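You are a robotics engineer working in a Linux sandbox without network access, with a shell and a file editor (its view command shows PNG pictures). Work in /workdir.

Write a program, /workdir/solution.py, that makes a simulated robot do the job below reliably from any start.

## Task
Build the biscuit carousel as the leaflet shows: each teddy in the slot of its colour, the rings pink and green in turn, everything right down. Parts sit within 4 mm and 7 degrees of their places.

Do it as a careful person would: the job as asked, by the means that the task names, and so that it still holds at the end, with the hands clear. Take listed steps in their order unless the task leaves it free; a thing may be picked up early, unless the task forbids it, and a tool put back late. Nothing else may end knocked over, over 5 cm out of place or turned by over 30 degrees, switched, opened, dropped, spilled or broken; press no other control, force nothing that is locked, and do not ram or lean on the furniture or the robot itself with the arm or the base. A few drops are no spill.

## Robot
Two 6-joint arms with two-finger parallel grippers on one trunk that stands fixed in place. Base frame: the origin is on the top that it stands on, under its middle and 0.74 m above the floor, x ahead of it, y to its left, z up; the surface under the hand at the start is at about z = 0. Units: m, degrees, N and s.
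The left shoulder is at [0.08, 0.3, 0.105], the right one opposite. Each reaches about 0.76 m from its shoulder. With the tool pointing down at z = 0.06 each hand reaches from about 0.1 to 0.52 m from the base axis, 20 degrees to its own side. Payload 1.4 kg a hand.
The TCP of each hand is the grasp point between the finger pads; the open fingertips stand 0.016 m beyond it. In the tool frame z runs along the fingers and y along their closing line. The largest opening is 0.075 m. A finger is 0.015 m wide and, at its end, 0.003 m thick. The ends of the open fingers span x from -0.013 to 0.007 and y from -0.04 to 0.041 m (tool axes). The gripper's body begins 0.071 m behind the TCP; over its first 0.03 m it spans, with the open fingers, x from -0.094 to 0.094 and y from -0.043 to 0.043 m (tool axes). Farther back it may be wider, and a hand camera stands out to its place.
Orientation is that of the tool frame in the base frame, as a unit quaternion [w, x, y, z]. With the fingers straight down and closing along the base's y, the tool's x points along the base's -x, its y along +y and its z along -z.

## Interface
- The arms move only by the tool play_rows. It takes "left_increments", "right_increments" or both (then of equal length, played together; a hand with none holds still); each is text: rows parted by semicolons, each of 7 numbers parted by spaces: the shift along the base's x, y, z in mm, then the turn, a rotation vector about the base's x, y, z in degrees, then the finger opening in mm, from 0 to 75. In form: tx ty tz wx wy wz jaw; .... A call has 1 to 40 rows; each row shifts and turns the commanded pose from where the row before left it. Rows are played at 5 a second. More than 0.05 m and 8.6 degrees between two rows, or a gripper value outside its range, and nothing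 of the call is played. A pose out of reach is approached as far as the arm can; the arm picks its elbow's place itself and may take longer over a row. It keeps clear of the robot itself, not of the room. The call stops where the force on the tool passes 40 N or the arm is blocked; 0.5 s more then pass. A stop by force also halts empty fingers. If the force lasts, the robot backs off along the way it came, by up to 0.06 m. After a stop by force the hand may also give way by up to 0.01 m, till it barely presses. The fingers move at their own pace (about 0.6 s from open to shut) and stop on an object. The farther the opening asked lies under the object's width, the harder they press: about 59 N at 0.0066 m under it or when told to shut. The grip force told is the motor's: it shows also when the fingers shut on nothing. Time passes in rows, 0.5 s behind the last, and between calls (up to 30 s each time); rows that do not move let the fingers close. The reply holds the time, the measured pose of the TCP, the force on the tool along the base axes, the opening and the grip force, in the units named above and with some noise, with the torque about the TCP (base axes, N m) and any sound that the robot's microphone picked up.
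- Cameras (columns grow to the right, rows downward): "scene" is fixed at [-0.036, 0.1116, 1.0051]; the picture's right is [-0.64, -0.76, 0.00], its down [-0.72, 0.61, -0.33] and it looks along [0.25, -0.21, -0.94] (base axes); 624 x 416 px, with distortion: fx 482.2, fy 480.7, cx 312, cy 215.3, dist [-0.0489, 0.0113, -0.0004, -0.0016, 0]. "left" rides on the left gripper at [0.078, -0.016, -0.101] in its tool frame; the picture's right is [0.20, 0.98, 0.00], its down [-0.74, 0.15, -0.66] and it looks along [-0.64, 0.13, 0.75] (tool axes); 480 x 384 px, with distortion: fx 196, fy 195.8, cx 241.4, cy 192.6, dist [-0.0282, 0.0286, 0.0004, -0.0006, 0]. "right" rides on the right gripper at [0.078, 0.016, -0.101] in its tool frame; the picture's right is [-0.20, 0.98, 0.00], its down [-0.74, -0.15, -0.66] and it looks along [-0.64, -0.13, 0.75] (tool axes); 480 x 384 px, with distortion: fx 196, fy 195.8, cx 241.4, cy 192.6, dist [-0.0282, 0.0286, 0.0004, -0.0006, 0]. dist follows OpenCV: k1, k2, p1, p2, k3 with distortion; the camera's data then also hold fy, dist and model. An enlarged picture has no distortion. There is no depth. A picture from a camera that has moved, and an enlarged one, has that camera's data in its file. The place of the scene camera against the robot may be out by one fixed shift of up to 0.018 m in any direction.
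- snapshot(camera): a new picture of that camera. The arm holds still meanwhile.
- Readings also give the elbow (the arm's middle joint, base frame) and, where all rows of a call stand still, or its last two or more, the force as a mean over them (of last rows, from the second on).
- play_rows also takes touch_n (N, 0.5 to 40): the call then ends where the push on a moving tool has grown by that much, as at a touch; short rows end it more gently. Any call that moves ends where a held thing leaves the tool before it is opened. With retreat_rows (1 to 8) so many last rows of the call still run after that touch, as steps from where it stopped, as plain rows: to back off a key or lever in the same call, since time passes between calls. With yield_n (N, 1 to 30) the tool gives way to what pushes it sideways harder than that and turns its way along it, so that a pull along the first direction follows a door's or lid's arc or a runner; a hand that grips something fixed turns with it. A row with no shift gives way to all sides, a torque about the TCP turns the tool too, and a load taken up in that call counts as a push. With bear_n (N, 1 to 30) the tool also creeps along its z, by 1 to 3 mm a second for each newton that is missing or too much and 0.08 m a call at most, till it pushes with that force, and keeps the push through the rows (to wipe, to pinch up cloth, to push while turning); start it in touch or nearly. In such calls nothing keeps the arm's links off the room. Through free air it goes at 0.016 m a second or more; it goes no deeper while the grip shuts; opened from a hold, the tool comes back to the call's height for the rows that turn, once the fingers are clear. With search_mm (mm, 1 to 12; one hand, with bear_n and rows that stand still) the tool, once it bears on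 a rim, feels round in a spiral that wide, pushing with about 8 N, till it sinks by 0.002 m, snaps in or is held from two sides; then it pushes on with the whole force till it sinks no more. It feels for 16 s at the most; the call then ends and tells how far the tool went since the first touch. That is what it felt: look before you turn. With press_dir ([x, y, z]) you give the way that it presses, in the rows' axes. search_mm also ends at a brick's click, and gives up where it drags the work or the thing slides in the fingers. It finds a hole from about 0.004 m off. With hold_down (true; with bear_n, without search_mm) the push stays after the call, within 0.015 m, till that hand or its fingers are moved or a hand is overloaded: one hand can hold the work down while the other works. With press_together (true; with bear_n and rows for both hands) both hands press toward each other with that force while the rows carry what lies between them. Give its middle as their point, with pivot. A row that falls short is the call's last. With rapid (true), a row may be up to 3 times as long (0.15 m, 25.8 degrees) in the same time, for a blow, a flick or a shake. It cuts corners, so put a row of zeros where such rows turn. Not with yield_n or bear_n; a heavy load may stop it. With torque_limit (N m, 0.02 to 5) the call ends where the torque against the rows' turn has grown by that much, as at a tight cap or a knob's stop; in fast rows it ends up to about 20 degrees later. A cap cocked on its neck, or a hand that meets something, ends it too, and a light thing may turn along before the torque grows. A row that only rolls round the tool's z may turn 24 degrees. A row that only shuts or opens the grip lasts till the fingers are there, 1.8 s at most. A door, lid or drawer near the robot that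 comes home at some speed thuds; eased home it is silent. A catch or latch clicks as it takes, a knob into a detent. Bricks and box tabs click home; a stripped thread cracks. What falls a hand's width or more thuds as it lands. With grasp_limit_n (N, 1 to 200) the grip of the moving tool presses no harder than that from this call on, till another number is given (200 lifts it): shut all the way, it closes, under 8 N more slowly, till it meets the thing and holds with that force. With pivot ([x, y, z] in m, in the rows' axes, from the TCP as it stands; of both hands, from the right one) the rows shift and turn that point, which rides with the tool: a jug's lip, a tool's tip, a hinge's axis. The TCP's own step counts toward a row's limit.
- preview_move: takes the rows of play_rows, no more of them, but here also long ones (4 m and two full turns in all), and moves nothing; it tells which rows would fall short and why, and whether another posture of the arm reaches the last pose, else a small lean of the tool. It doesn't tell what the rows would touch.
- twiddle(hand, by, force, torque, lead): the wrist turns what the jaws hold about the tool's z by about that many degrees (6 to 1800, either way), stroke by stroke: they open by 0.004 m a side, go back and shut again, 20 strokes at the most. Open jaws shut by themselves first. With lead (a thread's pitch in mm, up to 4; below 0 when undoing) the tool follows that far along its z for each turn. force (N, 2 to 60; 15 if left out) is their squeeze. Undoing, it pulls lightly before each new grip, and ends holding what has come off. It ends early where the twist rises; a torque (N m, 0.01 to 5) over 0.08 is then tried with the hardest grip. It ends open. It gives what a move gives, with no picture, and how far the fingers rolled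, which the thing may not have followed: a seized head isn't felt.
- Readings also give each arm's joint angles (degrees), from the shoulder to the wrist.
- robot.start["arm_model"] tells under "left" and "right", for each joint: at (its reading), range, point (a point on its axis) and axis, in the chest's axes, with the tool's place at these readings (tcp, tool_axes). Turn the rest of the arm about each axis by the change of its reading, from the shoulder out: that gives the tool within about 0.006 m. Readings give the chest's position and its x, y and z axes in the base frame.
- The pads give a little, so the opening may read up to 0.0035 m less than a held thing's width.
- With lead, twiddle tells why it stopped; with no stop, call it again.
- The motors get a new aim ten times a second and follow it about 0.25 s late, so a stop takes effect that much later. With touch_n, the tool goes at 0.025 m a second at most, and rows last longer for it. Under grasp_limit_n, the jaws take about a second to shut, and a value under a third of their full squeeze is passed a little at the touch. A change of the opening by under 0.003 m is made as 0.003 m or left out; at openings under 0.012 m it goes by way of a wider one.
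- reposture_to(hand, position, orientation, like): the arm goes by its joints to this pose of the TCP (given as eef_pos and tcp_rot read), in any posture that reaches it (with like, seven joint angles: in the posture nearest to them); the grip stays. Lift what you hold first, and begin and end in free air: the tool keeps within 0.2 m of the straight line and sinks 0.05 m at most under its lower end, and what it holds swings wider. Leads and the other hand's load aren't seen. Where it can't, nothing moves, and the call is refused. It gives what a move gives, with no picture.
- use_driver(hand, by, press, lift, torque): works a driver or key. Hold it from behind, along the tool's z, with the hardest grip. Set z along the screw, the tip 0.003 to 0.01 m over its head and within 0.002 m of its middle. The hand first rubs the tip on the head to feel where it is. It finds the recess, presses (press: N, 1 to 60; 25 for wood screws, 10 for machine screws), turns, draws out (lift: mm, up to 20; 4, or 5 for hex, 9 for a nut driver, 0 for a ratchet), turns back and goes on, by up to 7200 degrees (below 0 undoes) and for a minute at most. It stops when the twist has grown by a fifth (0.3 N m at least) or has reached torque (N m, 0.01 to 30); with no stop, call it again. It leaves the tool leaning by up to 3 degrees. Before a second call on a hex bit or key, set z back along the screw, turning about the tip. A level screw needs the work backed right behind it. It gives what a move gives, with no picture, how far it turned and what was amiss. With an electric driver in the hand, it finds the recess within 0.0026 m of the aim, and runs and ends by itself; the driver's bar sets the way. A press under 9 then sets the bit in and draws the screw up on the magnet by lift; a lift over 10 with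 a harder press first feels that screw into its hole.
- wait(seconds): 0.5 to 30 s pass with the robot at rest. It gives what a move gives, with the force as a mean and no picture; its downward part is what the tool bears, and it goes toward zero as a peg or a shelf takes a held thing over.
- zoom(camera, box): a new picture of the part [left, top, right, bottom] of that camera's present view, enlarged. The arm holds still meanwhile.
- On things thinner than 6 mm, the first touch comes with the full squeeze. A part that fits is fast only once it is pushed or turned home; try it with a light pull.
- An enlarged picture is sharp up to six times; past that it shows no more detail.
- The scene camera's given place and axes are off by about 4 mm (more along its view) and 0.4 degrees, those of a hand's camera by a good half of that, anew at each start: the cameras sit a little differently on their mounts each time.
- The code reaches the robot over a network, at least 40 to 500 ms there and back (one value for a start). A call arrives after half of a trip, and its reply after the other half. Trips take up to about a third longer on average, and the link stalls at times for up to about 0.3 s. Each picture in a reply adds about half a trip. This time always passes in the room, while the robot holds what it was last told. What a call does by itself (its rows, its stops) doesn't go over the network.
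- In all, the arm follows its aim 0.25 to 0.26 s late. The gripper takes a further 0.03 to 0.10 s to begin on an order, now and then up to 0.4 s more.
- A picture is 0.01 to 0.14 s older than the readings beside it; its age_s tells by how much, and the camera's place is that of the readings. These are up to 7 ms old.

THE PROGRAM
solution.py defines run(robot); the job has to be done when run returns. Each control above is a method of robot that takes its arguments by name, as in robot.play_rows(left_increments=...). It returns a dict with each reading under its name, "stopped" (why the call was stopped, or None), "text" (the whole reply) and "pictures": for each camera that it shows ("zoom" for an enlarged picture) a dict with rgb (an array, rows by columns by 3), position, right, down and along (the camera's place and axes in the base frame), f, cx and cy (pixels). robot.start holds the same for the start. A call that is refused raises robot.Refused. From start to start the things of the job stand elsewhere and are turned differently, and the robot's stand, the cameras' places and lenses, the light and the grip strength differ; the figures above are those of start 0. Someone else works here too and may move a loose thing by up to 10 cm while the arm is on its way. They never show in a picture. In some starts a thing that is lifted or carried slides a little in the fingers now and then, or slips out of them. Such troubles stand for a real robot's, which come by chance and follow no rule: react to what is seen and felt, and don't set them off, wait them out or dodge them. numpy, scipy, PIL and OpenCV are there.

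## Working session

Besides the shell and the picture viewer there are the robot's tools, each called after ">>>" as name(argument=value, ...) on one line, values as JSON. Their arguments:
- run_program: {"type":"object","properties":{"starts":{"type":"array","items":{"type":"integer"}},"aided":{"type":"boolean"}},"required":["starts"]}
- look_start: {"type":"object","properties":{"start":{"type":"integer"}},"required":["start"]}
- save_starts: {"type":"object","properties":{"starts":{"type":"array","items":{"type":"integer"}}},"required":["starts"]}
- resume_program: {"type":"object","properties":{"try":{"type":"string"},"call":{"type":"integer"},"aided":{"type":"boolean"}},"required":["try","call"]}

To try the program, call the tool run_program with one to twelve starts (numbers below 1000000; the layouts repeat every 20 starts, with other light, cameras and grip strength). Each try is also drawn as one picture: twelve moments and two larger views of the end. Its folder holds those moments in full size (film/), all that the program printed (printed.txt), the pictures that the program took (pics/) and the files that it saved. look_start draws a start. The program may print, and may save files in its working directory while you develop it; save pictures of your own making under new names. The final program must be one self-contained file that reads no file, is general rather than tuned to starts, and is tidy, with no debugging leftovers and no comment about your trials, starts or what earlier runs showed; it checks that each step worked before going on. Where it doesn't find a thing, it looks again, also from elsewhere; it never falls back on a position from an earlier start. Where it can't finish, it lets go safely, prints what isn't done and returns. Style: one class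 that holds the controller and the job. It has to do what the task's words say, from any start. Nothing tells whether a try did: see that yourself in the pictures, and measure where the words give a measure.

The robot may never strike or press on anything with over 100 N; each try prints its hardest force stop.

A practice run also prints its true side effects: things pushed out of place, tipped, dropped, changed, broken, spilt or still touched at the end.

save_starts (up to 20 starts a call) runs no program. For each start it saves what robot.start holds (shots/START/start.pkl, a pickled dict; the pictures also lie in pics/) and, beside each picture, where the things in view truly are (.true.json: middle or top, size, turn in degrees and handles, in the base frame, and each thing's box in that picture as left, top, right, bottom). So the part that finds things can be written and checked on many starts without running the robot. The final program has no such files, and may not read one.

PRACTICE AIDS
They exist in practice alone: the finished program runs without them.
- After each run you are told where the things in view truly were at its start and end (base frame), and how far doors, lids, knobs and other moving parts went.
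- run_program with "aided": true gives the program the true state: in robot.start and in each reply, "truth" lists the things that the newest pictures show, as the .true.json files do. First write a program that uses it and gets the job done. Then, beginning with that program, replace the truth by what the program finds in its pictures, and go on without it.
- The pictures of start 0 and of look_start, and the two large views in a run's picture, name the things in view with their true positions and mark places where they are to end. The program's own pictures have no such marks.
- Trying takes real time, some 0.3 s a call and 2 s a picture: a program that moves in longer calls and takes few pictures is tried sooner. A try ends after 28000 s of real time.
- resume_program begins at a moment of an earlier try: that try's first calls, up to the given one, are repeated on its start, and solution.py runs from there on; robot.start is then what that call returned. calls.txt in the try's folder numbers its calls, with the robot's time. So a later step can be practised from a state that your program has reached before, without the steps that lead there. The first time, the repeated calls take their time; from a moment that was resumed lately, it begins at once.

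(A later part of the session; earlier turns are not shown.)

```bash
cd /workdir; cat src/c_vision.py src/d_arm.py
```

```text
# ---------------------------------------------------------------- vision

def ramp(values, low, high):
    return np.clip((values - low) / (high - low), 0, 1)


class Camera:
    """A pinhole camera at a pose, and the robot's own bodies that may stand in its sight."""

    def __init__(self, frame, focal, middle, size, robot=()):
        self.pose, self.focal, self.middle, self.size = frame, focal, np.array(middle), np.array(size)
        self.robot = list(robot)

    def project(self, points):
        local = apply(inverse(self.pose), points)
        return local[..., :2] / np.maximum(local[..., 2:], 1) * self.focal + self.middle

    def shows(self, pixels, margin=3):
        return ((pixels > margin) & (pixels < self.size - 1 - margin)).all(-1)

    def scale(self, point):
        """Pixels per millimetre at a point."""
        return self.focal / max(apply(inverse(self.pose), point)[2], 1)

    def first_hits(self, pixels, things):
        """The index of the nearest thing at each pixel (or -1), and its paint there."""
        rays = np.c_[(pixels - self.middle) / self.focal, np.ones(len(pixels))]
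        nearest = np.full(len(rays), np.inf)
        owners, paints = np.full(len(rays), -1), np.zeros(len(rays), int)
        for index, thing in enumerate(things):
            frame = inverse(self.pose) @ thing.pose
            near = np.nonzero(length(np.cross(unit(rays), apply(frame, thing.shape.centre))) < thing.shape.radius)[0]
            if not len(near):
                continue
            corners = apply(frame, thing.shape.triangles)
            volumes = np.einsum('ij,ij->i', thing.shape.normals @ frame[:3, :3].T, corners[:, 0])
            faces = np.nonzero((volumes < 0) & (corners[..., 2].max(1) > 1))[0]
            flat = corners[faces, :, :2] / np.maximum(corners[faces, :, 2:], 0.01)
            low, high, u, v = flat.min(1), flat.max(1), rays[near, :1], rays[near, 1:2]
            ray, face = np.nonzero((u >= low[:, 0]) & (u <= high[:, 0]) & (v >= low[:, 1]) & (v <= high[:, 1]))
            ray, face = near[ray], faces[face]
            weights = np.einsum('ij,ikj->ik', rays[ray], np.cross(corners[face], np.roll(corners[face], -1, 1)))
            inside = (weights <= 0).all(1)
            ray, face = ray[inside], face[inside]
            depths = volumes[face] / weights[inside].sum(1)
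            np.minimum.at(nearest, ray, depths)
            won = depths == nearest[ray]
            owners[ray[won]], paints[ray[won]] = index, thing.shape.paints[face[won]]
        return owners, paints

    def edges(self, thing, others=(), count=260):
        """Visible points of a thing where a paint ends: their places on it, outward image normals and paints."""
        starts, ends, paints = thing.shape.borders(apply(inverse(thing.pose), self.pose[:3, 3]))
        runs = self.project(apply(thing.pose, ends)) - self.project(apply(thing.pose, starts))
        travelled = np.r_[0, np.cumsum(np.minimum(length(runs), self.size[0]))]
        spacing = max(travelled[-1] / count, 2.5)
        marks = np.arange(spacing / 2, travelled[-1], spacing)
        edge = np.searchsorted(travelled, marks) - 1
        share = (marks - travelled[edge]) / np.diff(travelled)[edge]
        points = starts[edge] + share[:, None] * (ends - starts)[edge]
        normals, paints = unit(runs[edge, ::-1] * (-1, 1)), paints[edge]
        pixels = self.project(apply(thing.pose, points))
        scene = [thing] + [other for other in others if other is not thing]
        owners, shown = self.first_hits(np.r_[pixels - 0.8 * normals, pixels + 0.8 * normals], scene)
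        inner, outer = shown.reshape(2, -1)
        keep = self.shows(pixels) & (owners[:len(pixels)] == 0) & (inner == paints) & (outer != paints)
        return points[keep], normals[keep], paints[keep]


class View(Camera):
    """An undistorted picture with its camera's pose, and how much each pixel looks like each paint."""

    def __init__(self, picture, frame, robot=()):
        super().__init__(frame, picture['f'], (picture['cx'], picture['cy']), picture['rgb'].shape[1::-1], robot)
        self.colours = cv2.GaussianBlur(picture['rgb'].astype(np.float32), (0, 0), 0.7)
        red, green, blue = np.log(self.colours + 6).transpose(2, 0, 1)
        warm, cool = red - green - 0.04, blue - green + 0.04
        lit = ramp(self.colours.max(2), 40, 65)
        tint = cv2.GaussianBlur(cool + 0.4 * warm - 0.03 * (green - 5), (0, 0), 1.1)
        layers = {
            'plain': 0 * lit,
            'pink': np.minimum(ramp(warm + 1.3 * cool, 0.1, 0.5), ramp(warm - cool, 0, 0.12)),
            'green': ramp(-warm, 0.04, 0.3),
            'purple': np.minimum(ramp(cool, 0.06, 0.3), ramp(cool - warm, -0.05, 0.08)),
            'yellow': np.minimum(ramp(-cool, 0.15, 0.6), ramp(-cool - 2.6 * warm, -0.05, 0.25)),
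            'white': 1 - ramp(np.hypot(warm, cool), 0.15, 0.45),
            'red': np.minimum(ramp(warm + cool, 0.2, 0.9), ramp(warm - cool, 0.1, 0.3)),
            'pale': 6 * ramp(tint, -0.3, 0.15) * (1 - ramp(np.maximum(abs(warm), cool), 0.15, 0.3)),
            'biscuit': np.minimum(ramp(-cool, 0.15, 0.55), ramp(warm, 0.03, 0.2)),
        }
        self.layers = [layers[name] * lit for name in PAINTS]
        self.soft_layers = [cv2.GaussianBlur(layer, (0, 0), 1.3) for layer in self.layers]

    def match(self, pixels, normals, paints, reach):
        """How far along each normal the picture's edge lies, and whether there is one."""
        taps = np.arange(-3, 3.1, 0.5)
        kernel = -taps * np.exp(-taps ** 2 / 2)
        kernel /= kernel[kernel > 0].sum()
        steps = np.arange(-2 * round(reach) - 6, 2 * round(reach) + 7) / 2
        probes = pixels[:, None] + steps[:, None] * normals[:, None]
        drop = sliding_window_view(read_layers(self.layers, paints, probes), len(taps), 1) @ kernel
        change = length(sliding_window_view(sample(self.colours, probes), len(taps), 1) @ kernel)
        steps, rows = steps[6:-6], np.arange(len(pixels))
        best = np.argmax(np.minimum(drop, 0.7 + 0.1 * drop) * (1 - 0.4 * (steps / reach) ** 2), 1)
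        peak = np.argmax(change * np.maximum(drop, 0) * (abs(steps - steps[best, None]) <= 2), 1)
        peak = np.clip(peak, 1, len(steps) - 2)
        before, at, after = (change[rows, peak + k] for k in (-1, 0, 1))
        vertex = np.clip((before - after) / np.minimum(2 * (before - 2 * at + after), -1e-6), -1, 1)
        return steps[peak] + vertex / 2, drop[rows, best] > 0.15

    def contrasts(self, thing, offsets, others=None):
        """For each shift of a thing, how well its paints end where its edges would be."""
        points, normals, paints = self.edges(thing, () if others is None else [*others, *self.robot], 70)
        if len(points) < 15:
            return np.zeros(len(offsets))
        pixels, across = self.project(apply(thing.pose, points)[:, None] + offsets), 2 * normals[:, None]
        steps = (read_layers(self.soft_layers, paints, pixels - across)
                 - read_layers(self.soft_layers, paints, pixels + across))
        return np.clip(steps / (0.22 if thing.colour == 'pale' else 0.6), -0.5, 1).mean(0)

    def search(self, thing, rest, centre, radius, count, known=()):
        """The likeliest poses of a thing that lies like `rest` on a free spot within a radius of a centre."""
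        pitch = np.clip(2.5 / self.scale(centre), 1.5, 4)
        steps = np.arange(-radius, radius, pitch)
        cells = np.stack(np.meshgrid(centre[0] + steps, centre[1] + steps, [0.0]), -1).reshape(-1, 3)
        cells = cells[self.shows(self.project(cells + apply(rest, thing.shape.centre)))]
        if not len(cells):
            return []
        paint = PAINTS.index(thing.colour)
        core = thing.shape.triangles[thing.shape.paints == paint].mean(1)
        core = apply(rest, core[np.linspace(0, len(core) - 1, 13).astype(int)] * (0.6, 0.6, 1))
        cells = cells[sample(self.soft_layers[paint], self.project(core[:, None] + cells)).mean(0) > 0.3]
        cells = cells[self.first_hits(self.project(cells + apply(rest, thing.shape.centre)), known)[0] < 0]
        period = KINDS[thing.kind].symmetry if rest[2, 2] > 0.99 else 360
        large = thing.shape.radius > 70
        hopes = []
        for tile in np.unique(cells // 50, axis=0):
            group = cells[(cells // 50 == tile).all(1)]
            for yaw in range(0, max(period, 1), 360 if thing.kind == 'base' else 12 if large else 30):
                thing.pose = pose(group.mean(0)) @ turn(Z, yaw) @ rest
                scores = self.contrasts(thing, group - group.mean(0))
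                hopes += [(scores[k], yaw, group[k]) for k in np.argsort(-scores)[:40] if scores[k] > 0.13]
        hopes.sort(key=lambda hope: -hope[0])
        around = np.stack(np.meshgrid(*[np.arange(-2, 3) * pitch] * 2, [0.0]), -1).reshape(-1, 3)
        poses = []
        while hopes and len(poses) < count:
            _, _, cell = hopes[0]
            hopes = [hope for hope in hopes if length(hope[2] - cell) > 12]
            tries = []
            for yaw in range(0, max(period, 1), 6 if large else 15):
                thing.pose = pose(cell) @ turn(Z, yaw) @ rest
                scores = self.contrasts(thing, around)
                tries.append((scores.max(), pose(around[scores.argmax()]) @ thing.pose))
            poses.append(max(tries, key=lambda item: item[0])[1])
        return poses

    def topped(self, pole):
        """A pole's pose screwed along its own stripes, which all look alike, until it ends where they do."""
        rises = np.arange(-14, 14.1, 0.5)
        axis = apply(pole.pose, (POLE_LENGTH - 1.5 + rises)[:, None] * Z)
        across = unit(np.cross(pole.pose[:3, 2], axis[0] - self.pose[:3, 3])) * np.linspace(-3, 3, 7)[:, None]
        red = sample(self.layers[PAINTS.index('red')], self.project(axis[:, None] + across)).max(1)
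        rise = rises[np.argmax(np.cumsum(red - 0.35))]
        return pole.pose @ shift(z=rise) @ turn(Z, rise * 180 / STRIPE_PITCH)


def sample(image, pixels):
    pieces = [cv2.remap(image, piece, None, cv2.INTER_LINEAR, borderMode=cv2.BORDER_REPLICATE)
              for piece in np.array_split(pixels.astype(np.float32), pixels.shape[1] // 30000 + 1, 1)]
    return np.concatenate(pieces, 1)


def read_layers(layers, paints, pixels):
    """Each row of pixels read in the layer of its own paint."""
    values = np.zeros(pixels.shape[:2], np.float32)
    for paint in np.unique(paints):
        values[paints == paint] = sample(layers[paint], pixels[paints == paint])
    return values


@dataclass
class Freedom:
    """A thing or view that a fit may move: about the axes of a frame, by so many standard deviations."""
    mover: object
    frame: np.ndarray
    spread: np.ndarray


@dataclass
class Fit:
    agreed: dict = field(default_factory=dict)
    expected: dict = field(default_factory=dict)
    information: np.ndarray = None

    def share(self, thing):
        return self.agreed[thing] / max(self.expected[thing], 20)


def fit(views, things, freedoms, others=(), reaches=(5, 2.5, 1.2, 0.8)):
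    """Moves the free things and views until the things' edges lie on those in the pictures."""
    origins = [free.mover.pose for free in freedoms]
    prior = np.concatenate([free.spread for free in freedoms]) ** -2.0
    state, result = np.zeros(len(prior)), Fit()
    for reach in reaches:
        groups = []
        for view, thing in product(views, things):
            points, normals, paints = view.edges(thing, [*things, *others, *view.robot])
            scale = view.scale(thing.centre)
            if len(points):
                pixels = view.project(apply(thing.pose, points))
                offsets, found = view.match(pixels, normals, paints, np.clip(reach * scale, 2, 30))
                groups.append((view, thing, points, normals, np.sum(pixels * normals, 1) + offsets, found, scale))
        for narrowing in (1, 0.7, 0.5, 0.35):
            system, pull = np.diag(prior), -prior * state
            result.agreed, result.expected = dict.fromkeys(things, 0), dict.fromkeys(things, 0)
            for view, thing, points, normals, targets, found, scale in groups:
                world = apply(thing.pose, points)
                errors = targets - np.sum(view.project(world) * normals, 1)
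                slopes = edge_slopes(view, thing, world, normals, freedoms)
                noise = np.hypot(0.4, 0.2 * scale)
                weights = found / (1 + (errors / max(reach * scale * narrowing, 1.5 * noise)) ** 2) ** 2
                weights *= min(1, 40 / len(points)) / noise ** 2
                system += slopes.T @ (slopes * weights[:, None])
                pull += slopes.T @ (weights * errors)
                result.agreed[thing] += int(np.sum(found & (abs(errors) < 2.5 * noise)))
                result.expected[thing] += len(points)
            state = state + np.linalg.solve(system, pull)
            for free, origin, twist in zip(freedoms, origins, state.reshape(-1, 6)):
                free.mover.pose = free.frame @ from_twist(twist) @ inverse(free.frame) @ origin
            result.information = system
    return result


def edge_slopes(view, thing, points, normals, freedoms):
    """Pixels that each edge point moves along its normal per unit of each freedom."""
    local = apply(inverse(view.pose), points)
    depth = local[:, 2:]
    push = np.c_[normals, -np.sum(normals * local[:, :2] / depth, 1)] * view.focal / depth @ view.pose[:3, :3].T
    columns = []
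    for free in freedoms:
        sign = (free.mover is thing) - (free.mover is view)
        along = sign * push @ free.frame[:3, :3]
        columns += [along, np.cross(apply(inverse(free.frame), points), along)]
    return np.hstack(columns)


# ---------------------------------------------------------------- arms

LINKS = (shift(), shift(20, 0, 105), shift(0, 0, 264), shift(-60, 0, 245), shift(0, 0, 74), shift())
AXES = np.array([Z, Y, Y, Y, X, Z])
FLANGE = shift(44, 0, 166.3)
LOWEST, HIGHEST = np.radians([(-140, -80, 24, -86, -80, -116), (140, 110, 160, 86, 80, 116)])
DEAD_BAND = np.radians([0.22, 0.48, 0.48, 0.44, 0.42, 0.34])
BACKLASH = np.radians(0.17)
USUAL_SAG = np.radians([2, 1, 2, 1.5]) / 1000
ERROR_SPREAD = np.r_[np.radians([1.5] * 6), np.radians([1] * 4) / 1000, spread(2, 2, 2, 0.25, 0.25, 0.25)]
WIDEST = 75
PAD = shift(z=9)
FINGER = ((16, -5, 6, 3), (0, -15, 7, 6), (-20, -33, 8, 13), (-35, -49, 9, 20), (-48, -93, 10, 24), (-71, -93, 10, 27))


@lru_cache(None)
def gripper_shape(opening):
    """The gripper in the tool frame; a finger is given by height, back, front and thickness."""
    pieces = [hull([(x, side * (opening / 2 + y), z) for z, back, front, thick in FINGER[k:k + 2]
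                    for x in (back, front) for y in (0, thick)]) for side in (1, -1) for k in range(len(FINGER) - 1)]
    pieces += [box((-97, 8), (-43, 43), (-92, -62)), box((-95, -14), (-30, 30), (-166, -92))]
    return Shape(pieces, [(-15, 0, -10, 25, opening / 2 + 16, 26, 0), (-43, 0, -64, 54, opening / 2 + 27, 28, 0),
                          (-54, 0, -129, 41, 30, 37, 10), (45, 0, -103, 48, 30, 15, 10)])


@lru_cache(None)
def gripper_points(opening):
    points = gripper_shape(opening).surface(7)
    coarse = np.unique(points // 14, axis=0, return_index=True)[1]
    return np.r_[points[points[:, 2] > -40], points[coarse][points[coarse, 2] <= -40]]


@lru_cache(None)
def limb_shape(extent):
    return Shape([loft(circle(8), [(0, -30), (36, -30), (36, extent + 30), (0, extent + 30)], 'plain')],
                 [drum(38, -35, extent + 35)])


def picture_pose(picture):
    left, _, right = np.linalg.svd(np.c_[picture['right'], picture['down'], picture['along']])
    return pose(np.array(picture['position']) * 1000, left @ right)


class Arm:
    """One arm's geometry, its last readings, and the errors that lie between those and the truth."""

    def __init__(self, name, start):
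        self.name, self.foot = name, np.array([60, 300 if name == 'left' else -300, 0])
        self.errors = np.zeros(len(ERROR_SPREAD))
        self.reading, self.joints, self.slack = None, None, 0
        self.width, self.opening = WIDEST, WIDEST
        self.load, self.load_pose = None, None
        self.update(start)
        self.command = self.reading
        self.lens = start['pictures'][name]
        self.mount = inverse(self.reading) @ picture_pose(self.lens)

    def update(self, reply):
        w, x, y, z = reply[self.name + '_tcp_rot']
        self.width = reply[self.name + '_gripper_width'] * 1000
        self.read(pose(np.array(reply[self.name + '_eef_pos']) * 1000, Rotation.from_quat([x, y, z, w]).as_matrix()))

    def read(self, reading):
        joints = self.solve(reading)
        if self.joints is not None:
            self.slack = np.clip(self.slack - joints[0] + self.joints[0], -BACKLASH, BACKLASH)
        self.reading, self.joints = reading, joints
        if self.load:
            self.load.pose = self.tool @ self.load_pose

    def frames(self, joints):
        frame, result = pose(self.foot), []
        for link, axis, joint in zip(LINKS, AXES, joints):
            frame = frame @ link @ pose(rotation=spin(axis * joint))
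            result.append(frame)
        return np.array(result + [frame @ FLANGE])

    def tool_at(self, joints):
        return self.frames(joints)[-1]

    def solve(self, tool):
        """The joints for a tool pose; out of reach, the elbow comes out straight."""
        wrist = apply(tool, -FLANGE[:3, 3]) - self.foot
        swing = np.arctan2(wrist[1], wrist[0])
        axes = spin(-swing * Z) @ tool[:3, :3]
        pitch = np.arctan2(axes[0, 2], axes[2, 2]) % (2 * np.pi)
        out, up = np.hypot(*wrist[:2]) - 20 - 74 * np.sin(pitch), wrist[2] - 105 - 74 * np.cos(pitch)
        upper, fore = 264, np.hypot(60, 245)
        bend = np.arccos(np.clip((out ** 2 + up ** 2 - upper ** 2 - fore ** 2) / (2 * upper * fore), -1, 1))
        shoulder = np.arctan2(out, up) - np.arctan2(fore * np.sin(bend), upper + fore * np.cos(bend))
        elbow = bend + np.arctan2(60, 245)
        return np.array([swing, shoulder, elbow, pitch - shoulder - elbow,
                         -np.arcsin(np.clip(axes[1, 2], -1, 1)), np.arctan2(axes[1, 0], axes[1, 1])])

    def deviation(self, joints, errors):
        """True joint angles less their readings: offsets, and sag under the hand's weight."""
        frames = self.frames(joints)
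        levers = np.cross(apply(frames[-1], (-44, 0, -110)) - frames[:6, :3, 3], -Z)
        torques = np.einsum('ij,ijk,ik->i', levers, frames[:6, :3, :3], AXES)
        return errors[:6] + np.r_[0, USUAL_SAG + errors[6:10], 0] * torques

    def true_tool(self, joints, slack=0, errors=None):
        errors = self.errors if errors is None else errors
        return self.tool_at(joints + self.deviation(joints, errors) + np.eye(6)[0] * slack)

    def joints_for(self, tool):
        """The readings at which the tool truly has this pose."""
        true = self.solve(tool)
        return true - self.deviation(true - self.deviation(true, self.errors), self.errors)

    @property
    def tool(self):
        return self.true_tool(self.joints, self.slack)

    def camera_at(self, tool, robot=()):
        return Camera(tool @ self.mount @ from_twist(self.errors[10:]), self.lens['f'],
                      (self.lens['cx'], self.lens['cy']), self.lens['rgb'].shape[1::-1], robot)

    def bodies(self, tool, opening):
        """The gripper and the limbs as things, for a tool pose."""
        frames = self.frames(self.solve(tool))
        limbs = ((frames[1], 264), (frames[2] @ turn(Y, -13.8), 252), (frames[3], 74))
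        return [Thing('gripper', 'plain', tool, gripper_shape(round(opening))),
                *(Thing('limb', 'plain', frame, limb_shape(extent)) for frame, extent in limbs)]

    def clearance(self, tool, opening, obstacles, load=None):
        """The least distance from the hand, the forearm and the load's points (tool frame) to an obstacle."""
        frames = self.frames(self.solve(tool))
        limbs = np.r_[np.linspace(frames[2, :3, 3], frames[3, :3, 3], 7), frames[4:5, :3, 3]]
        camera = apply(tool, np.linspace(self.mount[:3, 3], (0, 0, -112), 5))
        points = gripper_points(round(opening))
        points = apply(tool, points if load is None else np.r_[points, load])
        radii = np.r_[np.full(len(limbs), 40), 18, np.full(4, 10), np.zeros(len(points))]
        return (obstacles.distances(np.r_[limbs, camera, points]) - radii).min()


def room_to_turn(joints):
    """Degrees from the nearest joint limit."""
    return np.degrees(min((joints - LOWEST).min(), (HIGHEST - joints).min()))
```

```bash
cd /workdir; sed -n 1,330p src/e_job.py
```

```text
# ---------------------------------------------------------------- the job

TALLEST = 135
RACK_TOP = 24
APPROACH, HOVER, MARGIN, SPARE = 45, 12, 14, 13
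GRIP_FORCE = 15
TILTS = (0, 12, 24, 35, 45, 58)


class Trouble(Exception):
    """A step did not work."""


@dataclass(eq=False)
class Seat:
    kind: str
    colour: str
    pose: np.ndarray  # in the frame of the carousel's base
    depth: float  # that the part goes down after it has met its slot, hole or dowel
    on: object = None  # the seat of the part that it is sighted by, if that is not the base
    part: Thing = None

    def __str__(self):
        return f'{self.colour} {self.kind}'


def leaflet_steps():
    """The seats of each step, in the leaflet's order."""
    heights = DECK + RING_HEIGHT * np.arange(6)
    corners = [turn(Z, 45 + 90 * k) @ shift(HOLE_RADIUS) for k in range(4)]
    roof = Seat('roof', 'pink', shift(z=heights[5]), DOWEL_TOP - heights[5])
    on_roof = heights[5] + ROOF_PLATE
    return [
        *([Seat('ring', ('pink', 'green')[k % 2], shift(z=z), DOWEL_TOP - z)] for k, z in enumerate(heights[:5])),
        [Seat('teddy', colour, turn(Z, 90 * k) @ shift(SLOT_RADIUS, 0, DECK - TAB) @ turn(Z, 90), TAB)
         for k, colour in enumerate(SLOT_COLOURS)],
        [Seat('pole', 'red', corner @ shift(z=DECK - POLE_DEPTH), POLE_DEPTH) for corner in corners],
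        [roof],
        [Seat('meringue', 'pale', corner @ shift(z=on_roof), DECK - POLE_DEPTH + POLE_LENGTH - on_roof, roof)
         for corner in corners],
        [Seat('heart', 'pink', shift(z=heights[5] + ROOF_HEIGHT - STICK_DEPTH) @ turn(Z, 90), STICK_DEPTH, roof)],
    ]


@dataclass
class Plan:
    cost: float
    arm: Arm
    part: Thing
    seat: Seat
    width: float  # between the fingers
    grasp: np.ndarray  # the tool in the part's frame
    delivery: np.ndarray  # the tool in the base's frame, with the part in its seat
    short: float  # height above the seat at which the part is let go


class CarouselBuilder:
    def __init__(self, robot):
        self.robot = robot
        self.arms = [Arm(name, robot.start) for name in ('left', 'right')]
        self.steps = leaflet_steps()
        self.seats = [seat for step in self.steps for seat in step]
        self.base = None
        self.loose = []
        self.racks = []
        self.lost = []
        self.surveyed = False
        self.random = np.random.default_rng(0)

    # ------------------------------------------------------------ the room

    def other(self, arm):
        return self.arms[arm is self.arms[0]]

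    def things(self):
        placed = [seat.part for seat in self.seats if seat.part]
        return [*([self.base] if self.base else []), *placed, *self.loose, *self.racks]

    def robot_bodies(self):
        return [body for arm in self.arms for body in arm.bodies(arm.tool, arm.width)]

    def obstacles(self, arm, without=None, others=None, floor=0):
        """Everything that an arm must keep clear of; the leaflet stands behind the work."""
        behind = max([400] + [thing.foot[0] + (120 if thing is self.base else 38)
                              for thing in [*self.racks, self.base] if thing])
        other = self.other(arm)
        return Obstacles([
            *(thing for thing in self.things() if thing is not without and thing is not arm.load),
            *(other.bodies(other.tool, other.width) if others is None else others),
            fixture(shift(), slab(2000, 2000, -200, floor if self.surveyed else TALLEST)),
            fixture(shift(behind) @ turn(Y, 12) @ shift(200), slab(200, 2000, -100, 1000)),
            fixture(shift(), drum(45, 0, 1000)),
            *(fixture(pose(each.foot), drum(55, 0, 145)) for each in self.arms)])

    # ------------------------------------------------------------ moving

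    def play(self, arm, path, opening=None, **options):
        """Plays a row for each set of joint readings, leading every joint by its dead band."""
        arm.opening = arm.opening if opening is None else opening
        lead, last, rows = arm.solve(arm.command) - arm.joints, arm.joints, []
        for joints in path:
            moving = abs(joints - last) > np.radians(0.04)
            way = np.sign(joints - last)
            lead = np.where(moving, way * np.clip(way * lead, DEAD_BAND, 2 * DEAD_BAND), lead)
            last = np.where(moving, joints, last)
            command = arm.tool_at(last + lead)
            step = np.r_[command[:3, 3] - arm.command[:3, 3], np.degrees(to_twist(command @ inverse(arm.command))[3:])]
            cuts = int(max(length(step[:3]) / 48, length(step[3:]) / 8.3)) + 1
            rows += [' '.join(f'{value:.3f}' for value in (*step / cuts, arm.opening))] * cuts
            arm.command = command
        for first in range(0, len(rows), 40):
            reply = self.robot.play_rows(**{arm.name + '_increments': ';'.join(rows[first:first + 40])}, **options)
            for each in self.arms:
                each.update(reply)
            if reply['stopped']:
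                arm.command = arm.reading
                raise Trouble(f'the {arm.name} arm stopped: {reply["stopped"]}')

    def glide(self, arm, goal, speed=8, **options):
        """Moves the tool along a straight line, by about `speed` millimetres a row."""
        start = arm.tool
        step = to_twist(inverse(start) @ goal)
        count = int(max(length(step[:3]), length(step[3:]) * 200) / speed) + 2
        path = np.array([arm.joints_for(start @ from_twist(step * share)) for share in eased(count)])
        swing = path[:, 0] - arm.joints[0] - arm.slack
        path[:, 0] += np.where(abs(swing) > np.radians(0.04), np.sign(swing) * BACKLASH, -arm.slack)
        self.play(arm, path, **options)

    def route(self, arm, goal):
        """Joint readings at the corners of a clear way to a tool pose, or None."""
        obstacles = self.obstacles(arm, floor=15)
        load = apply(arm.load_pose, arm.load.shape.surface(8)) if arm.load else None

        def room(joints):
            return arm.clearance(arm.true_tool(joints), arm.opening, obstacles, load)

        def is_clear(a, b):
            """Near the two ends, a leg may be as tight as they are."""
            count = int(rows_between(arm, nodes[a], nodes[b]) * 2.5) + 1
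            first, final = (min(rooms[end] - 1.5, MARGIN) for end in (a, b))
            return all(room(nodes[a] + (nodes[b] - nodes[a]) * k / count) > min(MARGIN, first + 2 * k, final + 2 * (count - k))
                       for k in self.random.permutation(np.arange(1, count)))

        def offer(stations):
            for joints in stations:
                if room_to_turn(joints) > 1 and room(joints) > min(MARGIN, min(rooms[:2]) + 5):
                    nodes.append(joints)
                    rooms.append(room(joints))

        nodes = [arm.joints, arm.joints_for(goal)]
        rooms, known = [room(joints) for joints in nodes], {}
        for tool, joints in zip((arm.tool, goal), nodes[:2]):
            inward = unit((arm.foot - tool[:3, 3]) * (1, 1, 0))
            offer(arm.joints_for(pose(back * inward + up * Z) @ tool)
                  for up, back in ((25, 0), (55, 0), (100, 0), (40, 40), (100, 50), (150, 120)))
            offer([arm.joints_for(self.tucked(arm, np.degrees(joints[0])))])
        for _ in range(4):
            tools = np.array([arm.tool_at(joints)[:3, 3] for joints in nodes])
            costs = 40 + length(tools - tools[:, None]) + 60 * length(np.array(nodes) - np.array(nodes)[:, None])
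            while way := cheapest_way(costs, [leg for leg, clear in known.items() if not clear]):
                for leg in zip(way, way[1:]):
                    if leg not in known:
                        known[leg] = known[leg[::-1]] = is_clear(*leg)
                    if not known[leg]:
                        break
                else:
                    return [nodes[k] for k in way[1:]]
            ends = np.array(nodes)[self.random.integers(len(nodes), size=(2, 30))]
            offer(ends[0] + (ends[1] - ends[0]) * self.random.random((30, 1)) + self.random.normal(0, 0.2, (30, 6)))
        return None

    def try_travel(self, arm, goal):
        """Takes the tool to a pose if there is a clear way; the other arm makes room if it has to."""
        other = self.other(arm)
        taken = arm.clearance(goal, arm.opening, Obstacles(other.bodies(other.tool, other.width))) < MARGIN
        corners = None if taken else self.route(arm, goal)
        if corners is None and not other.load and self.park(other):
            corners = self.route(arm, goal)
        if corners:
            self.follow(arm, corners)
        return bool(corners)

    def travel(self, arm, goal):
        if not self.try_travel(arm, goal):
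            raise Trouble(f'there is no clear way for the {arm.name} arm')

    def follow(self, arm, corners):
        path = []
        for start, end in zip([arm.joints, *corners], corners):
            path += [start + (end - start) * share for share in eased(int(rows_between(arm, start, end)) + 2)]
        self.play(arm, path)

    @staticmethod
    def tucked(arm, azimuth):
        return pose(arm.foot) @ turn(Z, azimuth) @ shift(210, 0, 250) @ pointing(0, 35)

    def park(self, arm):
        corners = self.route(arm, self.tucked(arm, np.sign(arm.foot[1]) * 30))
        if corners:
            self.follow(arm, corners)
        return bool(corners)

    # ------------------------------------------------------------ looking

    def look(self, arm, centre, radius):
        """An enlarged picture of a ball of space, by one hand's camera."""
        camera = arm.camera_at(arm.tool)
        corners = camera.project(centre + radius * np.r_[np.eye(3), -np.eye(3)] @ camera.pose[:3, :3].T)
        half = camera.size / 2 * np.clip((np.ptp(corners, axis=0) / camera.size).max(), 1 / 6, 0.6)
        middle = np.clip((corners.min(0) + corners.max(0)) / 2, half, camera.size - half)
        reply = self.robot.zoom(camera=arm.name, box=[round(value) for value in (*middle - half, *middle + half)])
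        picture = reply['pictures']['zoom']
        arm.read(picture_pose(picture) @ inverse(arm.mount))
        return View(picture, arm.camera_at(arm.tool).pose, self.robot_bodies())

    def viewpoints(self, arm, target, distances, elevations, rolls=(0,)):
        """Tool poses within reach from which the hand's camera has a target in front of the fingers."""
        for azimuth, distance, elevation, roll in product(range(-120, 121, 15), distances, elevations, rolls):
            sight = pointing(azimuth, 90 - elevation)
            tool = (pose(target - distance * sight[:3, 2]) @ sight @ turn(Z, roll) @ turn(Y, 12)
                    @ pose(-arm.mount[:3, 3]))
            if room_to_turn(arm.joints_for(tool)) > 3:
                yield tool

    def go_and_look(self, target, radius, arms=None):
        """Looks at a place from a clear viewpoint that is picked with some chance in it."""
        options = [(length(apply(tool, arm.mount[:3, 3]) - target) + 150 * length(arm.joints_for(tool)[4:])
                    + 0.3 * length(arm.foot - target) + 80 * self.random.random(), arm, tool) for arm in arms or self.arms
                   for tool in self.viewpoints(arm, target, (300, 370, 450, 550), (35, 50, 65))]
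        for _, arm, tool in sorted(options, key=lambda option: option[0]):
            if arm.clearance(tool, arm.opening, self.obstacles(arm, others=[])) > 25 and self.try_travel(arm, tool):
                return arm, self.look(arm, target, radius)
        raise Trouble('no viewpoint within reach')

    def find_base(self, arm, view, centre, radius):
        """The base as a sharp picture shows it to an arm that may be far off in its reckoning, or None."""
        def settle(start):
            base.pose = start
            freedom = Freedom(base, pose(base.foot + DECK * Z), spread(20, 20, 20, 5, 5, 5))
            result = fit([view], [base], [freedom], reaches=(8, 5, 3, 2, 1.2, 0.8))
            return result.share(base), view, base.pose, freedom.frame, result.information

        base = Thing('base', 'white', np.eye(4))
        for _ in range(2):
            found = [(0,)]
            for height in (0, -25, 25):
                found += map(settle, view.search(base, shift(z=height), centre, radius, 1))
                share, *sighting = max(found, key=lambda item: item[0])
                if share > 0.65:
                    return sighting
            if share < 0.3:
                break
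            centre, radius = apply(sighting[1], DECK * Z), 50
            view = self.look(arm, centre, 95)
        return None

    def calibrate(self):
        """Finds the base, and each arm's errors from how the base looks in different postures."""
        sightings = []
        for attempt in range(6):
            centre = np.array([330, (-80, -300, 140)[attempt % 3], 0])
            if self.sight_base(*self.go_and_look(centre, 260), centre, 300, sightings):
                break
        else:
            raise Trouble('the base is not to be found')
        for arm in self.arms:
            self.park(self.other(arm))
            obstacles = self.obstacles(arm)
            tools = [tool for tool in self.viewpoints(arm, self.base.foot + DECK * Z, (270, 340, 420, 500),
                                                      (30, 45, 60, 75), (-70, 0, 70))
                     if arm.clearance(tool, arm.opening, obstacles) > 35]
            postures = np.array([arm.joints_for(tool) for tool in tools])
            novelty = -length(postures[:, 4:])
            for attempt in range(14):
                seen = [joints for each, joints, *_ in sightings if each is arm]
                if len(seen) >= 8:
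                    break
                pick = np.argmax(novelty)
                novelty = np.minimum(novelty if attempt else np.inf, length(postures - postures[pick]))
                self.travel(arm, tools[pick])
                view = self.look(arm, self.base.foot + DECK * Z, 100 if len(seen) > 2 else 130)
                self.sight_base(arm, view, self.base.foot, 130, sightings)

    def sight_base(self, arm, view, centre, radius, sightings):
        """Adds a sighting of the base, and solves anew for the arms' errors and the base's place."""
        sighting = self.find_base(arm, view, centre, radius)
        if sighting is None:
            return False
        view, seen, frame, information = sighting
        doubt = np.linalg.inv(information) + np.diag(spread(0.4, 0.4, 0.4, 0.08, 0.08, 0.08) ** 2)
        sightings.append((arm, arm.joints, arm.slack, inverse(view.pose) @ seen, inverse(frame) @ seen,
                          np.linalg.cholesky(np.linalg.inv(doubt)).T))

        def residuals(values):
            errors = dict(zip(self.arms, values[3:].reshape(2, -1) * ERROR_SPREAD))
            base, misfits = shift(*values[:2]) @ turn(Z, values[2]), [values[3:]]
            for each, joints, slack, in_camera, in_frame, weight in sightings:
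                camera = each.true_tool(joints, slack, errors[each]) @ each.mount @ from_twist(errors[each][10:])
                misfits.append(weight @ to_twist(in_frame @ inverse(camera @ in_camera) @ base @ inverse(in_frame)))
            return np.concatenate(misfits)

        guess = np.r_[seen[:2, 3], heading(seen[:3, 0]), *(each.errors / ERROR_SPREAD for each in self.arms)]
        solution = least_squares(residuals, guess, method='lm', max_nfev=150)
        for each, errors in zip(self.arms, solution.x[3:].reshape(2, -1)):
            each.errors = errors * ERROR_SPREAD
        self.base = Thing('base', 'white', shift(*solution.x[:2]) @ turn(Z, solution.x[2]))
        return True

    # ------------------------------------------------------------ finding the parts

    @staticmethod
    def rack_under(thing):
        """The piece of rack that a part stands in, if it does."""
        halves = {'teddy': (39, 35), 'pole': (24, 35), 'heart': (24, 35)}.get(thing.kind)
        return [fixture(shift(*thing.foot[:2]), slab(*halves, 0, RACK_TOP))] if halves else []

    def settle_part(self, thing, views, others):
        """Fits a part that rests about where it is thought to be, and tells how like it the pictures are."""
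        kind = KINDS[thing.kind]
        thing.pose = shift(z=kind.rest_height - thing.foot[2]) @ thing.pose
        rise, lean, yaw = kind.leeway
        freedom = Freedom(thing, pose(thing.foot), spread(10, 10, rise, lean, lean, yaw))
        result = fit(views, [thing], [freedom], others + self.rack_under(thing))
        if thing.kind == 'ring' and angle(thing.pose[:3, 2], Z) < 7:
            thing.pose = pose(thing.foot)
            result = fit(views, [thing], [Freedom(thing, thing.pose, spread(5, 5, 3, 0.3, 0.3, 0.01))], others, (2, 1))
        return (result.share(thing) + views[-1].contrasts(thing, np.zeros((1, 3)), others)[0]) / 2

    def candidates(self, view, kind, colour, centre, radius, count, known):
        """Parts of one sort that a picture may show around a centre."""
```

```bash
cd /workdir; sed -n 330,620p src/e_job.py
```

```text
        """Parts of one sort that a picture may show around a centre."""
        rest = shift(z=KINDS[kind].rest_height)
        probe = Thing(kind, colour, rest)
        return [Thing(kind, colour, start) for start in view.search(probe, rest, centre, radius, count, known)]

    def missing(self):
        """How many parts of each sort are still needed and not known, the large ones first."""
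        needed = Counter((seat.kind, seat.colour) for seat in self.seats if not seat.part)
        needed -= Counter((part.kind, part.colour) for part in self.loose)
        return sorted(needed.items(), key=lambda item: list(KINDS).index(item[0][0]))

    def take_stock(self, view, centre, radius):
        """Adds the missing parts that a picture shows."""
        for (kind, colour), count in self.missing():
            known = [thing for thing in self.things() if thing.kind != 'fixture']
            found = [(self.settle_part(thing, [view], known), thing)
                     for thing in self.candidates(view, kind, colour, centre, radius, 4 * count + 3, known)]
            for likeness, thing in sorted(found, key=lambda item: -item[0]):
                if count and likeness > KINDS[kind].likeness and Obstacles(known).distances(thing.centre[None])[0] > 18:
                    known.append(thing)
                    self.loose.append(thing)
                    self.racks += self.rack_under(thing)
                    count -= 1

    def survey(self):
        """Looks over the table, from new viewpoints each time round, until all parts are known."""
        tiles = [np.array([x, self.base.foot[1] + y, 0]) for x, y in (
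            (400, 240), (330, -240), (240, 260), (150, 90), (330, 450), (170, -130), (330, -450), (130, 400))]
        tiles, self.lost = [*self.lost * 2, *tiles * 3], []
        for centre in tiles:
            if not self.missing():
                break
            try:
                _, view = self.go_and_look(centre + 30 * Z, 170)
            except Trouble:
                continue
            self.take_stock(view, centre, 200)
        self.surveyed = True

    def locate(self, part, views):
        """Fits a loose part anew to close pictures."""
        others = [thing for thing in self.things() if thing is not part and thing.kind != 'fixture']
        tries = [Thing(part.kind, part.colour, part.pose),
                 *self.candidates(views[-1], part.kind, part.colour, part.foot, 24, 4, [])]
        likeness, best = max(((self.settle_part(thing, views, others), thing) for thing in tries), key=lambda item: item[0])
        if likeness < KINDS[part.kind].likeness - 0.2 or length(best.foot - part.foot) > 30:
            self.loose.remove(part)
            self.lost.append(part.foot * (1, 1, 0))
            raise Trouble(f'the {part} is not where it was')
        part.pose = views[-1].topped(best) if part.kind == 'pole' else best.pose

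    # ------------------------------------------------------------ planning

    def awkwardness(self, arm, tool, opening, rise, obstacles):
        """How tight a tool pose and the way straight up from it are for the arm; infinite if they can't be had."""
        tools = [shift(z=height) @ tool for height in np.linspace(0, rise, int(rise / 25) + 2)]
        joints = arm.joints_for(tool)
        turning = min(room_to_turn(joints), room_to_turn(arm.joints_for(tools[-1])))
        if turning < 4 or apply(tool, arm.mount[:3, 3])[2] < 32 or apply(tool, gripper_points(opening))[:, 2].min() < 1.5:
            return np.inf
        room = min(arm.clearance(each, opening, obstacles) for each in tools)
        strain = abs(joints[4:]) @ (1, 0.6) + (length(tool[:3, 3] - arm.foot) / 420) ** 3
        tightness = 30 / (np.clip(room, 1.5, 25) + 1) + 8 * max(1.5 - room, 0)
        return tightness + 30 / (turning + 2) + strain if room > -3 else np.inf

    @staticmethod
    def grasps(kind):
        """Tool poses in a part's frame, grouped by those that hold it alike."""
        groups = defaultdict(list)
        for grip, tilt in product(kind.grips, TILTS):
            tips = 7 * np.cos(np.radians(tilt)) + 6 * np.sin(np.radians(tilt))
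            for bearing in grip.bearings:
                grasp = shift(z=max(grip.height, grip.floor + tips + 2.5)) @ pointing(bearing, tilt) @ inverse(PAD)
                groups[grip, tilt, bearing % (kind.period or 1)].append(grasp)
        return groups.items()

    def plans(self, seat):
        """Each arm's easiest way to bring a fitting part to a seat, the better one first."""
        parts = [part for part in self.loose if (part.kind, part.colour) == (seat.kind, seat.colour)]
        best = []
        for arm in self.arms:
            around, plans = {part: self.obstacles(arm, part, [], -100) for part in [None, *parts]}, []
            for (grip, tilt, _), grasps in self.grasps(KINDS[seat.kind]):
                deliveries = [(self.awkwardness(arm, self.base.pose @ shift(z=short) @ seat.pose @ grasp, grip.width + SPARE,
                                                seat.depth + HOVER - short, around[None]) + short / 2, grasp, short)
                              for grasp in grasps for short in ((0, 8, 16) if seat.depth > 50 else (0,))]
                placing, delivery, short = min(deliveries, key=lambda item: item[0])
                if placing < np.inf:
                    placing += grip.penalty + abs(tilt - 20) / 30
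                    plans += [Plan(self.awkwardness(arm, part.on_top @ grasp, grip.width + SPARE, APPROACH, around[part])
                                   + placing, arm, part, seat, grip.width, grasp, seat.pose @ delivery, short)
                              for part, grasp in product(parts, grasps)]
            best += sorted(plans, key=lambda plan: plan.cost)[:1]
        return sorted((plan for plan in best if plan.cost < np.inf), key=lambda plan: plan.cost)

    def anchor(self, seat):
        """What a seat is sighted by, and that thing's place on the base."""
        return (seat.on.part, seat.on.pose) if seat.on else (self.base, np.eye(4))

    def watching_posts(self, plan):
        """The poses from which the free hand best sees the part go in, across the carrying hand's own sight."""
        arm, watcher = plan.arm, self.other(plan.arm)
        seated = self.base.pose @ plan.delivery
        hovering = shift(z=plan.seat.depth + HOVER) @ seated
        held, anchor = Thing(plan.part.kind, plan.part.colour, hovering @ inverse(plan.grasp)), self.anchor(plan.seat)[0]
        bodies = arm.bodies(hovering, plan.width)
        obstacles = self.obstacles(watcher, others=bodies + arm.bodies(seated, plan.width)
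                                   + arm.bodies(shift(z=APPROACH) @ plan.part.pose @ plan.grasp, plan.width))
        target = (held.centre + anchor.centre) / 2
        posts = [(0, None)] * 3
        for k, tool in enumerate([watcher.tool, *self.viewpoints(watcher, target, (290, 370, 460, 560), (22, 35, 50))]):
            camera = watcher.camera_at(tool)
            sight = target - camera.pose[:3, 3]
            worth = (0.4 + abs(unit(sight) @ hovering[:3, 1])) / (900 + length(sight)) * (1 if k else 1.25)
            if worth > posts[-1][0] and watcher.clearance(tool, WIDEST, obstacles) > 30:
                scene = [held, *self.things(), *bodies, *watcher.bodies(tool, WIDEST)]
                for thing in (held, anchor):
                    worth *= len(camera.edges(thing, scene, 60)[0]) / max(len(camera.edges(thing, (), 60)[0]), 35)
                posts = sorted([*posts, (worth, tool)], key=lambda item: -item[0])[:3]
        return [tool for _, tool in posts if tool is not None]

    def take_post(self, watcher, posts):
        for post in posts:
            if length(post[:3, 3] - watcher.tool[:3, 3]) < 10 or self.try_travel(watcher, post):
                return post
        return None

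    # ------------------------------------------------------------ handling

    def set_fingers(self, arm, opening, **options):
        if opening != arm.opening:
            self.play(arm, [arm.joints], opening, **options)

    def home_in(self, arm, goal, point, tolerance, speed=8):
        """Glides to a pose, and again while a point of the tool is further beside its place than the tolerance."""
        for _ in range(4):
            self.glide(arm, goal, speed)
            miss = apply(arm.tool, point) - apply(goal, point)
            if length(miss * (1, 1, 0.25)) < tolerance:
                break

    @staticmethod
    def check_hold(plan):
        if abs(plan.arm.width - plan.width + 1) > 5:
            raise Trouble(f'the {plan.part} is not in the fingers')

    def pick(self, plan):
        arm, part, kind = plan.arm, plan.part, KINDS[plan.part.kind]
        planned, hold = part.pose, apply(plan.grasp, PAD[:3, 3])
        self.set_fingers(arm, plan.width + SPARE)
        self.travel(arm, shift(z=APPROACH) @ planned @ plan.grasp)
        views = []
        for height in (APPROACH, 12, 0):
            views.append(self.look(arm, apply(part.pose, hold), min(part.shape.radius + 22, 85)))
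            self.locate(part, views)
            goal = aligned(part.pose, planned, kind.period) @ plan.grasp
            if height == APPROACH:
                self.glide(arm, shift(z=12) @ goal)
            else:
                self.home_in(arm, goal, PAD[:3, 3], 1.5, speed=5)
                break
        self.set_fingers(arm, 0, grasp_limit_n=GRIP_FORCE)
        arm.load, arm.load_pose = part, inverse(arm.tool) @ part.pose
        arm.load_pose[1, 3] -= apply(arm.load_pose, hold)[1]
        self.check_hold(plan)
        self.glide(arm, shift(z=APPROACH) @ arm.tool)
        self.check_hold(plan)

    def sight(self, seat, part, arm, doubt):
        """Measures a part and what it goes on from both hands; gives the base's frame as the arm sees it."""
        anchor, place = self.anchor(seat)
        corners = np.concatenate([apply(thing.pose, thing.shape.triangles[thing.shape.paints > 0, 0]) for thing in (part, anchor)])
        centre = (corners.min(0) + corners.max(0)) / 2
        radius = length(corners - centre).max()
        views = [self.look(arm, centre, radius), self.look(self.other(arm), centre, radius)]
        seen = Thing(anchor.kind, anchor.colour, anchor.pose)
        freedoms = [doubt, Freedom(seen, pose(seen.centre), spread(4, 4, 3, 1, 1, 1.5)),
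                    Freedom(views[1], pose(centre), spread(3, 3, 3, 0.5, 0.5, 0.5))]
        others = [thing for thing in self.things() if thing is not anchor]
        result = fit(views, [part, seen], freedoms, others, (7, 4, 2.5, 1.2, 0.8))
        return seen.pose @ inverse(place), result.share(part), result.share(seen)

    def aim(self, plan):
        """The tool pose that puts the held part in its seat, as the cameras see both now."""
        arm, part, kind = plan.arm, plan.part, KINDS[plan.part.kind]
        doubt = Freedom(part, arm.tool @ PAD, spread(3, 1, 3, 2, 4, 2))
        frame, held, seen = self.sight(plan.seat, part, arm, doubt)
        arm.load_pose = inverse(arm.tool) @ doubt.mover.pose
        like = frame @ plan.delivery @ arm.load_pose
        return aligned(frame @ plan.seat.pose, like, kind.period) @ inverse(arm.load_pose)

    def place(self, plan):
        arm, part, seat, kind = plan.arm, plan.part, plan.seat, KINDS[plan.part.kind]
        for attempt in range(5):
            goal = self.aim(plan)
            self.glide(arm, shift(z=seat.depth + 6) @ goal, 4)
            goal = self.aim(plan)
            self.home_in(arm, shift(z=seat.depth + 3) @ goal, arm.load_pose[:3, 3], 1, 3)
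            for height in [seat.depth - 14] * int(seat.depth > 30) + [plan.short - 2]:
                self.glide(arm, shift(z=height) @ goal, 4)
                if arm.tool[2, 3] - goal[2, 3] - height > (7 if seat.depth > 30 else seat.depth / 2 + 2):
                    self.glide(arm, shift(z=seat.depth + HOVER) @ goal)
                    break
            else:
                break
        else:
            raise Trouble(f'the {part} does not go in')
        arm.load = None
        self.loose.remove(part)
        seat.part, part.pose = part, aligned(self.base.pose @ seat.pose, part.pose, kind.period)
        self.set_fingers(arm, plan.width + SPARE)
        self.glide(arm, shift(z=seat.depth + HOVER + 15) @ goal)

    def inspect(self, seat, arm):
        """How far a placed part is from its seat, in millimetres and degrees."""
        part = seat.part
        thought = part.pose
        frame, share, _ = self.sight(seat, part, arm, Freedom(part, pose(part.centre), spread(4, 4, 5, 3, 3, 3)))
        place = aligned(frame @ seat.pose, part.pose, KINDS[part.kind].period)
        off = length(apply(place, part.shape.centre) - part.centre), np.degrees(length(to_twist(inverse(place) @ part.pose)[3:]))
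        part.pose = thought
        return off

    def ordered(self, step):
        """A step's seats, those far from the robot first."""
        return sorted(step, key=lambda seat: -apply(self.base.pose, seat.pose[:3, 3])[0])

    def fill(self, seat):
        plans = self.plans(seat)
        if not plans:
            raise Trouble(f'no arm can bring a {seat} to its seat')
        plan, posts = next(((plan, posts) for plan in plans if (posts := self.watching_posts(plan))), (plans[0], []))
        arm, watcher = plan.arm, self.other(plan.arm)
        post = self.take_post(watcher, posts)
        self.set_fingers(watcher, WIDEST)
        self.pick(plan)
        self.travel(arm, shift(z=seat.depth + HOVER) @ self.base.pose @ plan.delivery)
        self.check_hold(plan)
        self.take_post(watcher, posts if post is None else [post, *posts])
        self.place(plan)
        self.inspect(seat, arm)

    def complete(self, seat):
        for _ in range(5):
            try:
                self.survey()
                return self.fill(seat)
            except Trouble as trouble:
                print(f'Trying again: {trouble}.')
                self.recover()
        raise Trouble(f'the {seat} could not be placed')

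    def recover(self):
        for arm in self.arms:
            if arm.load:
                raise RuntimeError('load')

    def rise(self):
        for arm in self.arms:
            self.glide(arm, pose(arm.tool[:3, 3] + (-5, 0, 50)) @ pointing(0, 15), speed=15)
            self.follow(arm, [arm.joints_for(self.tucked(arm, 0))])


def eased(count):
    """Shares of a way for so many rows, slow at both ends."""
    return (1 - np.cos(np.arange(1, count + 1) * np.pi / count)) / 2


def cheapest_way(costs, blocked):
    """The nodes from node 0 to node 1 that cost least without the blocked legs; empty if there is no way."""
    for leg in blocked:
        costs[leg] = 0
    previous, way = dijkstra(costs, indices=1, return_predecessors=True)[1], [0]
    while way[-1] > 1 or len(way) == 1:
        way.append(previous[way[-1]])
    return way if way[-1] == 1 else []


def rows_between(arm, start, end):
    step = to_twist(inverse(arm.tool_at(start)) @ arm.tool_at(end))
    return max(length(step[:3]) / 25, np.degrees(max(length(step[3:]), abs(end - start).max())) / 4.5)


def run(robot):
    CarouselBuilder(robot).build()
```

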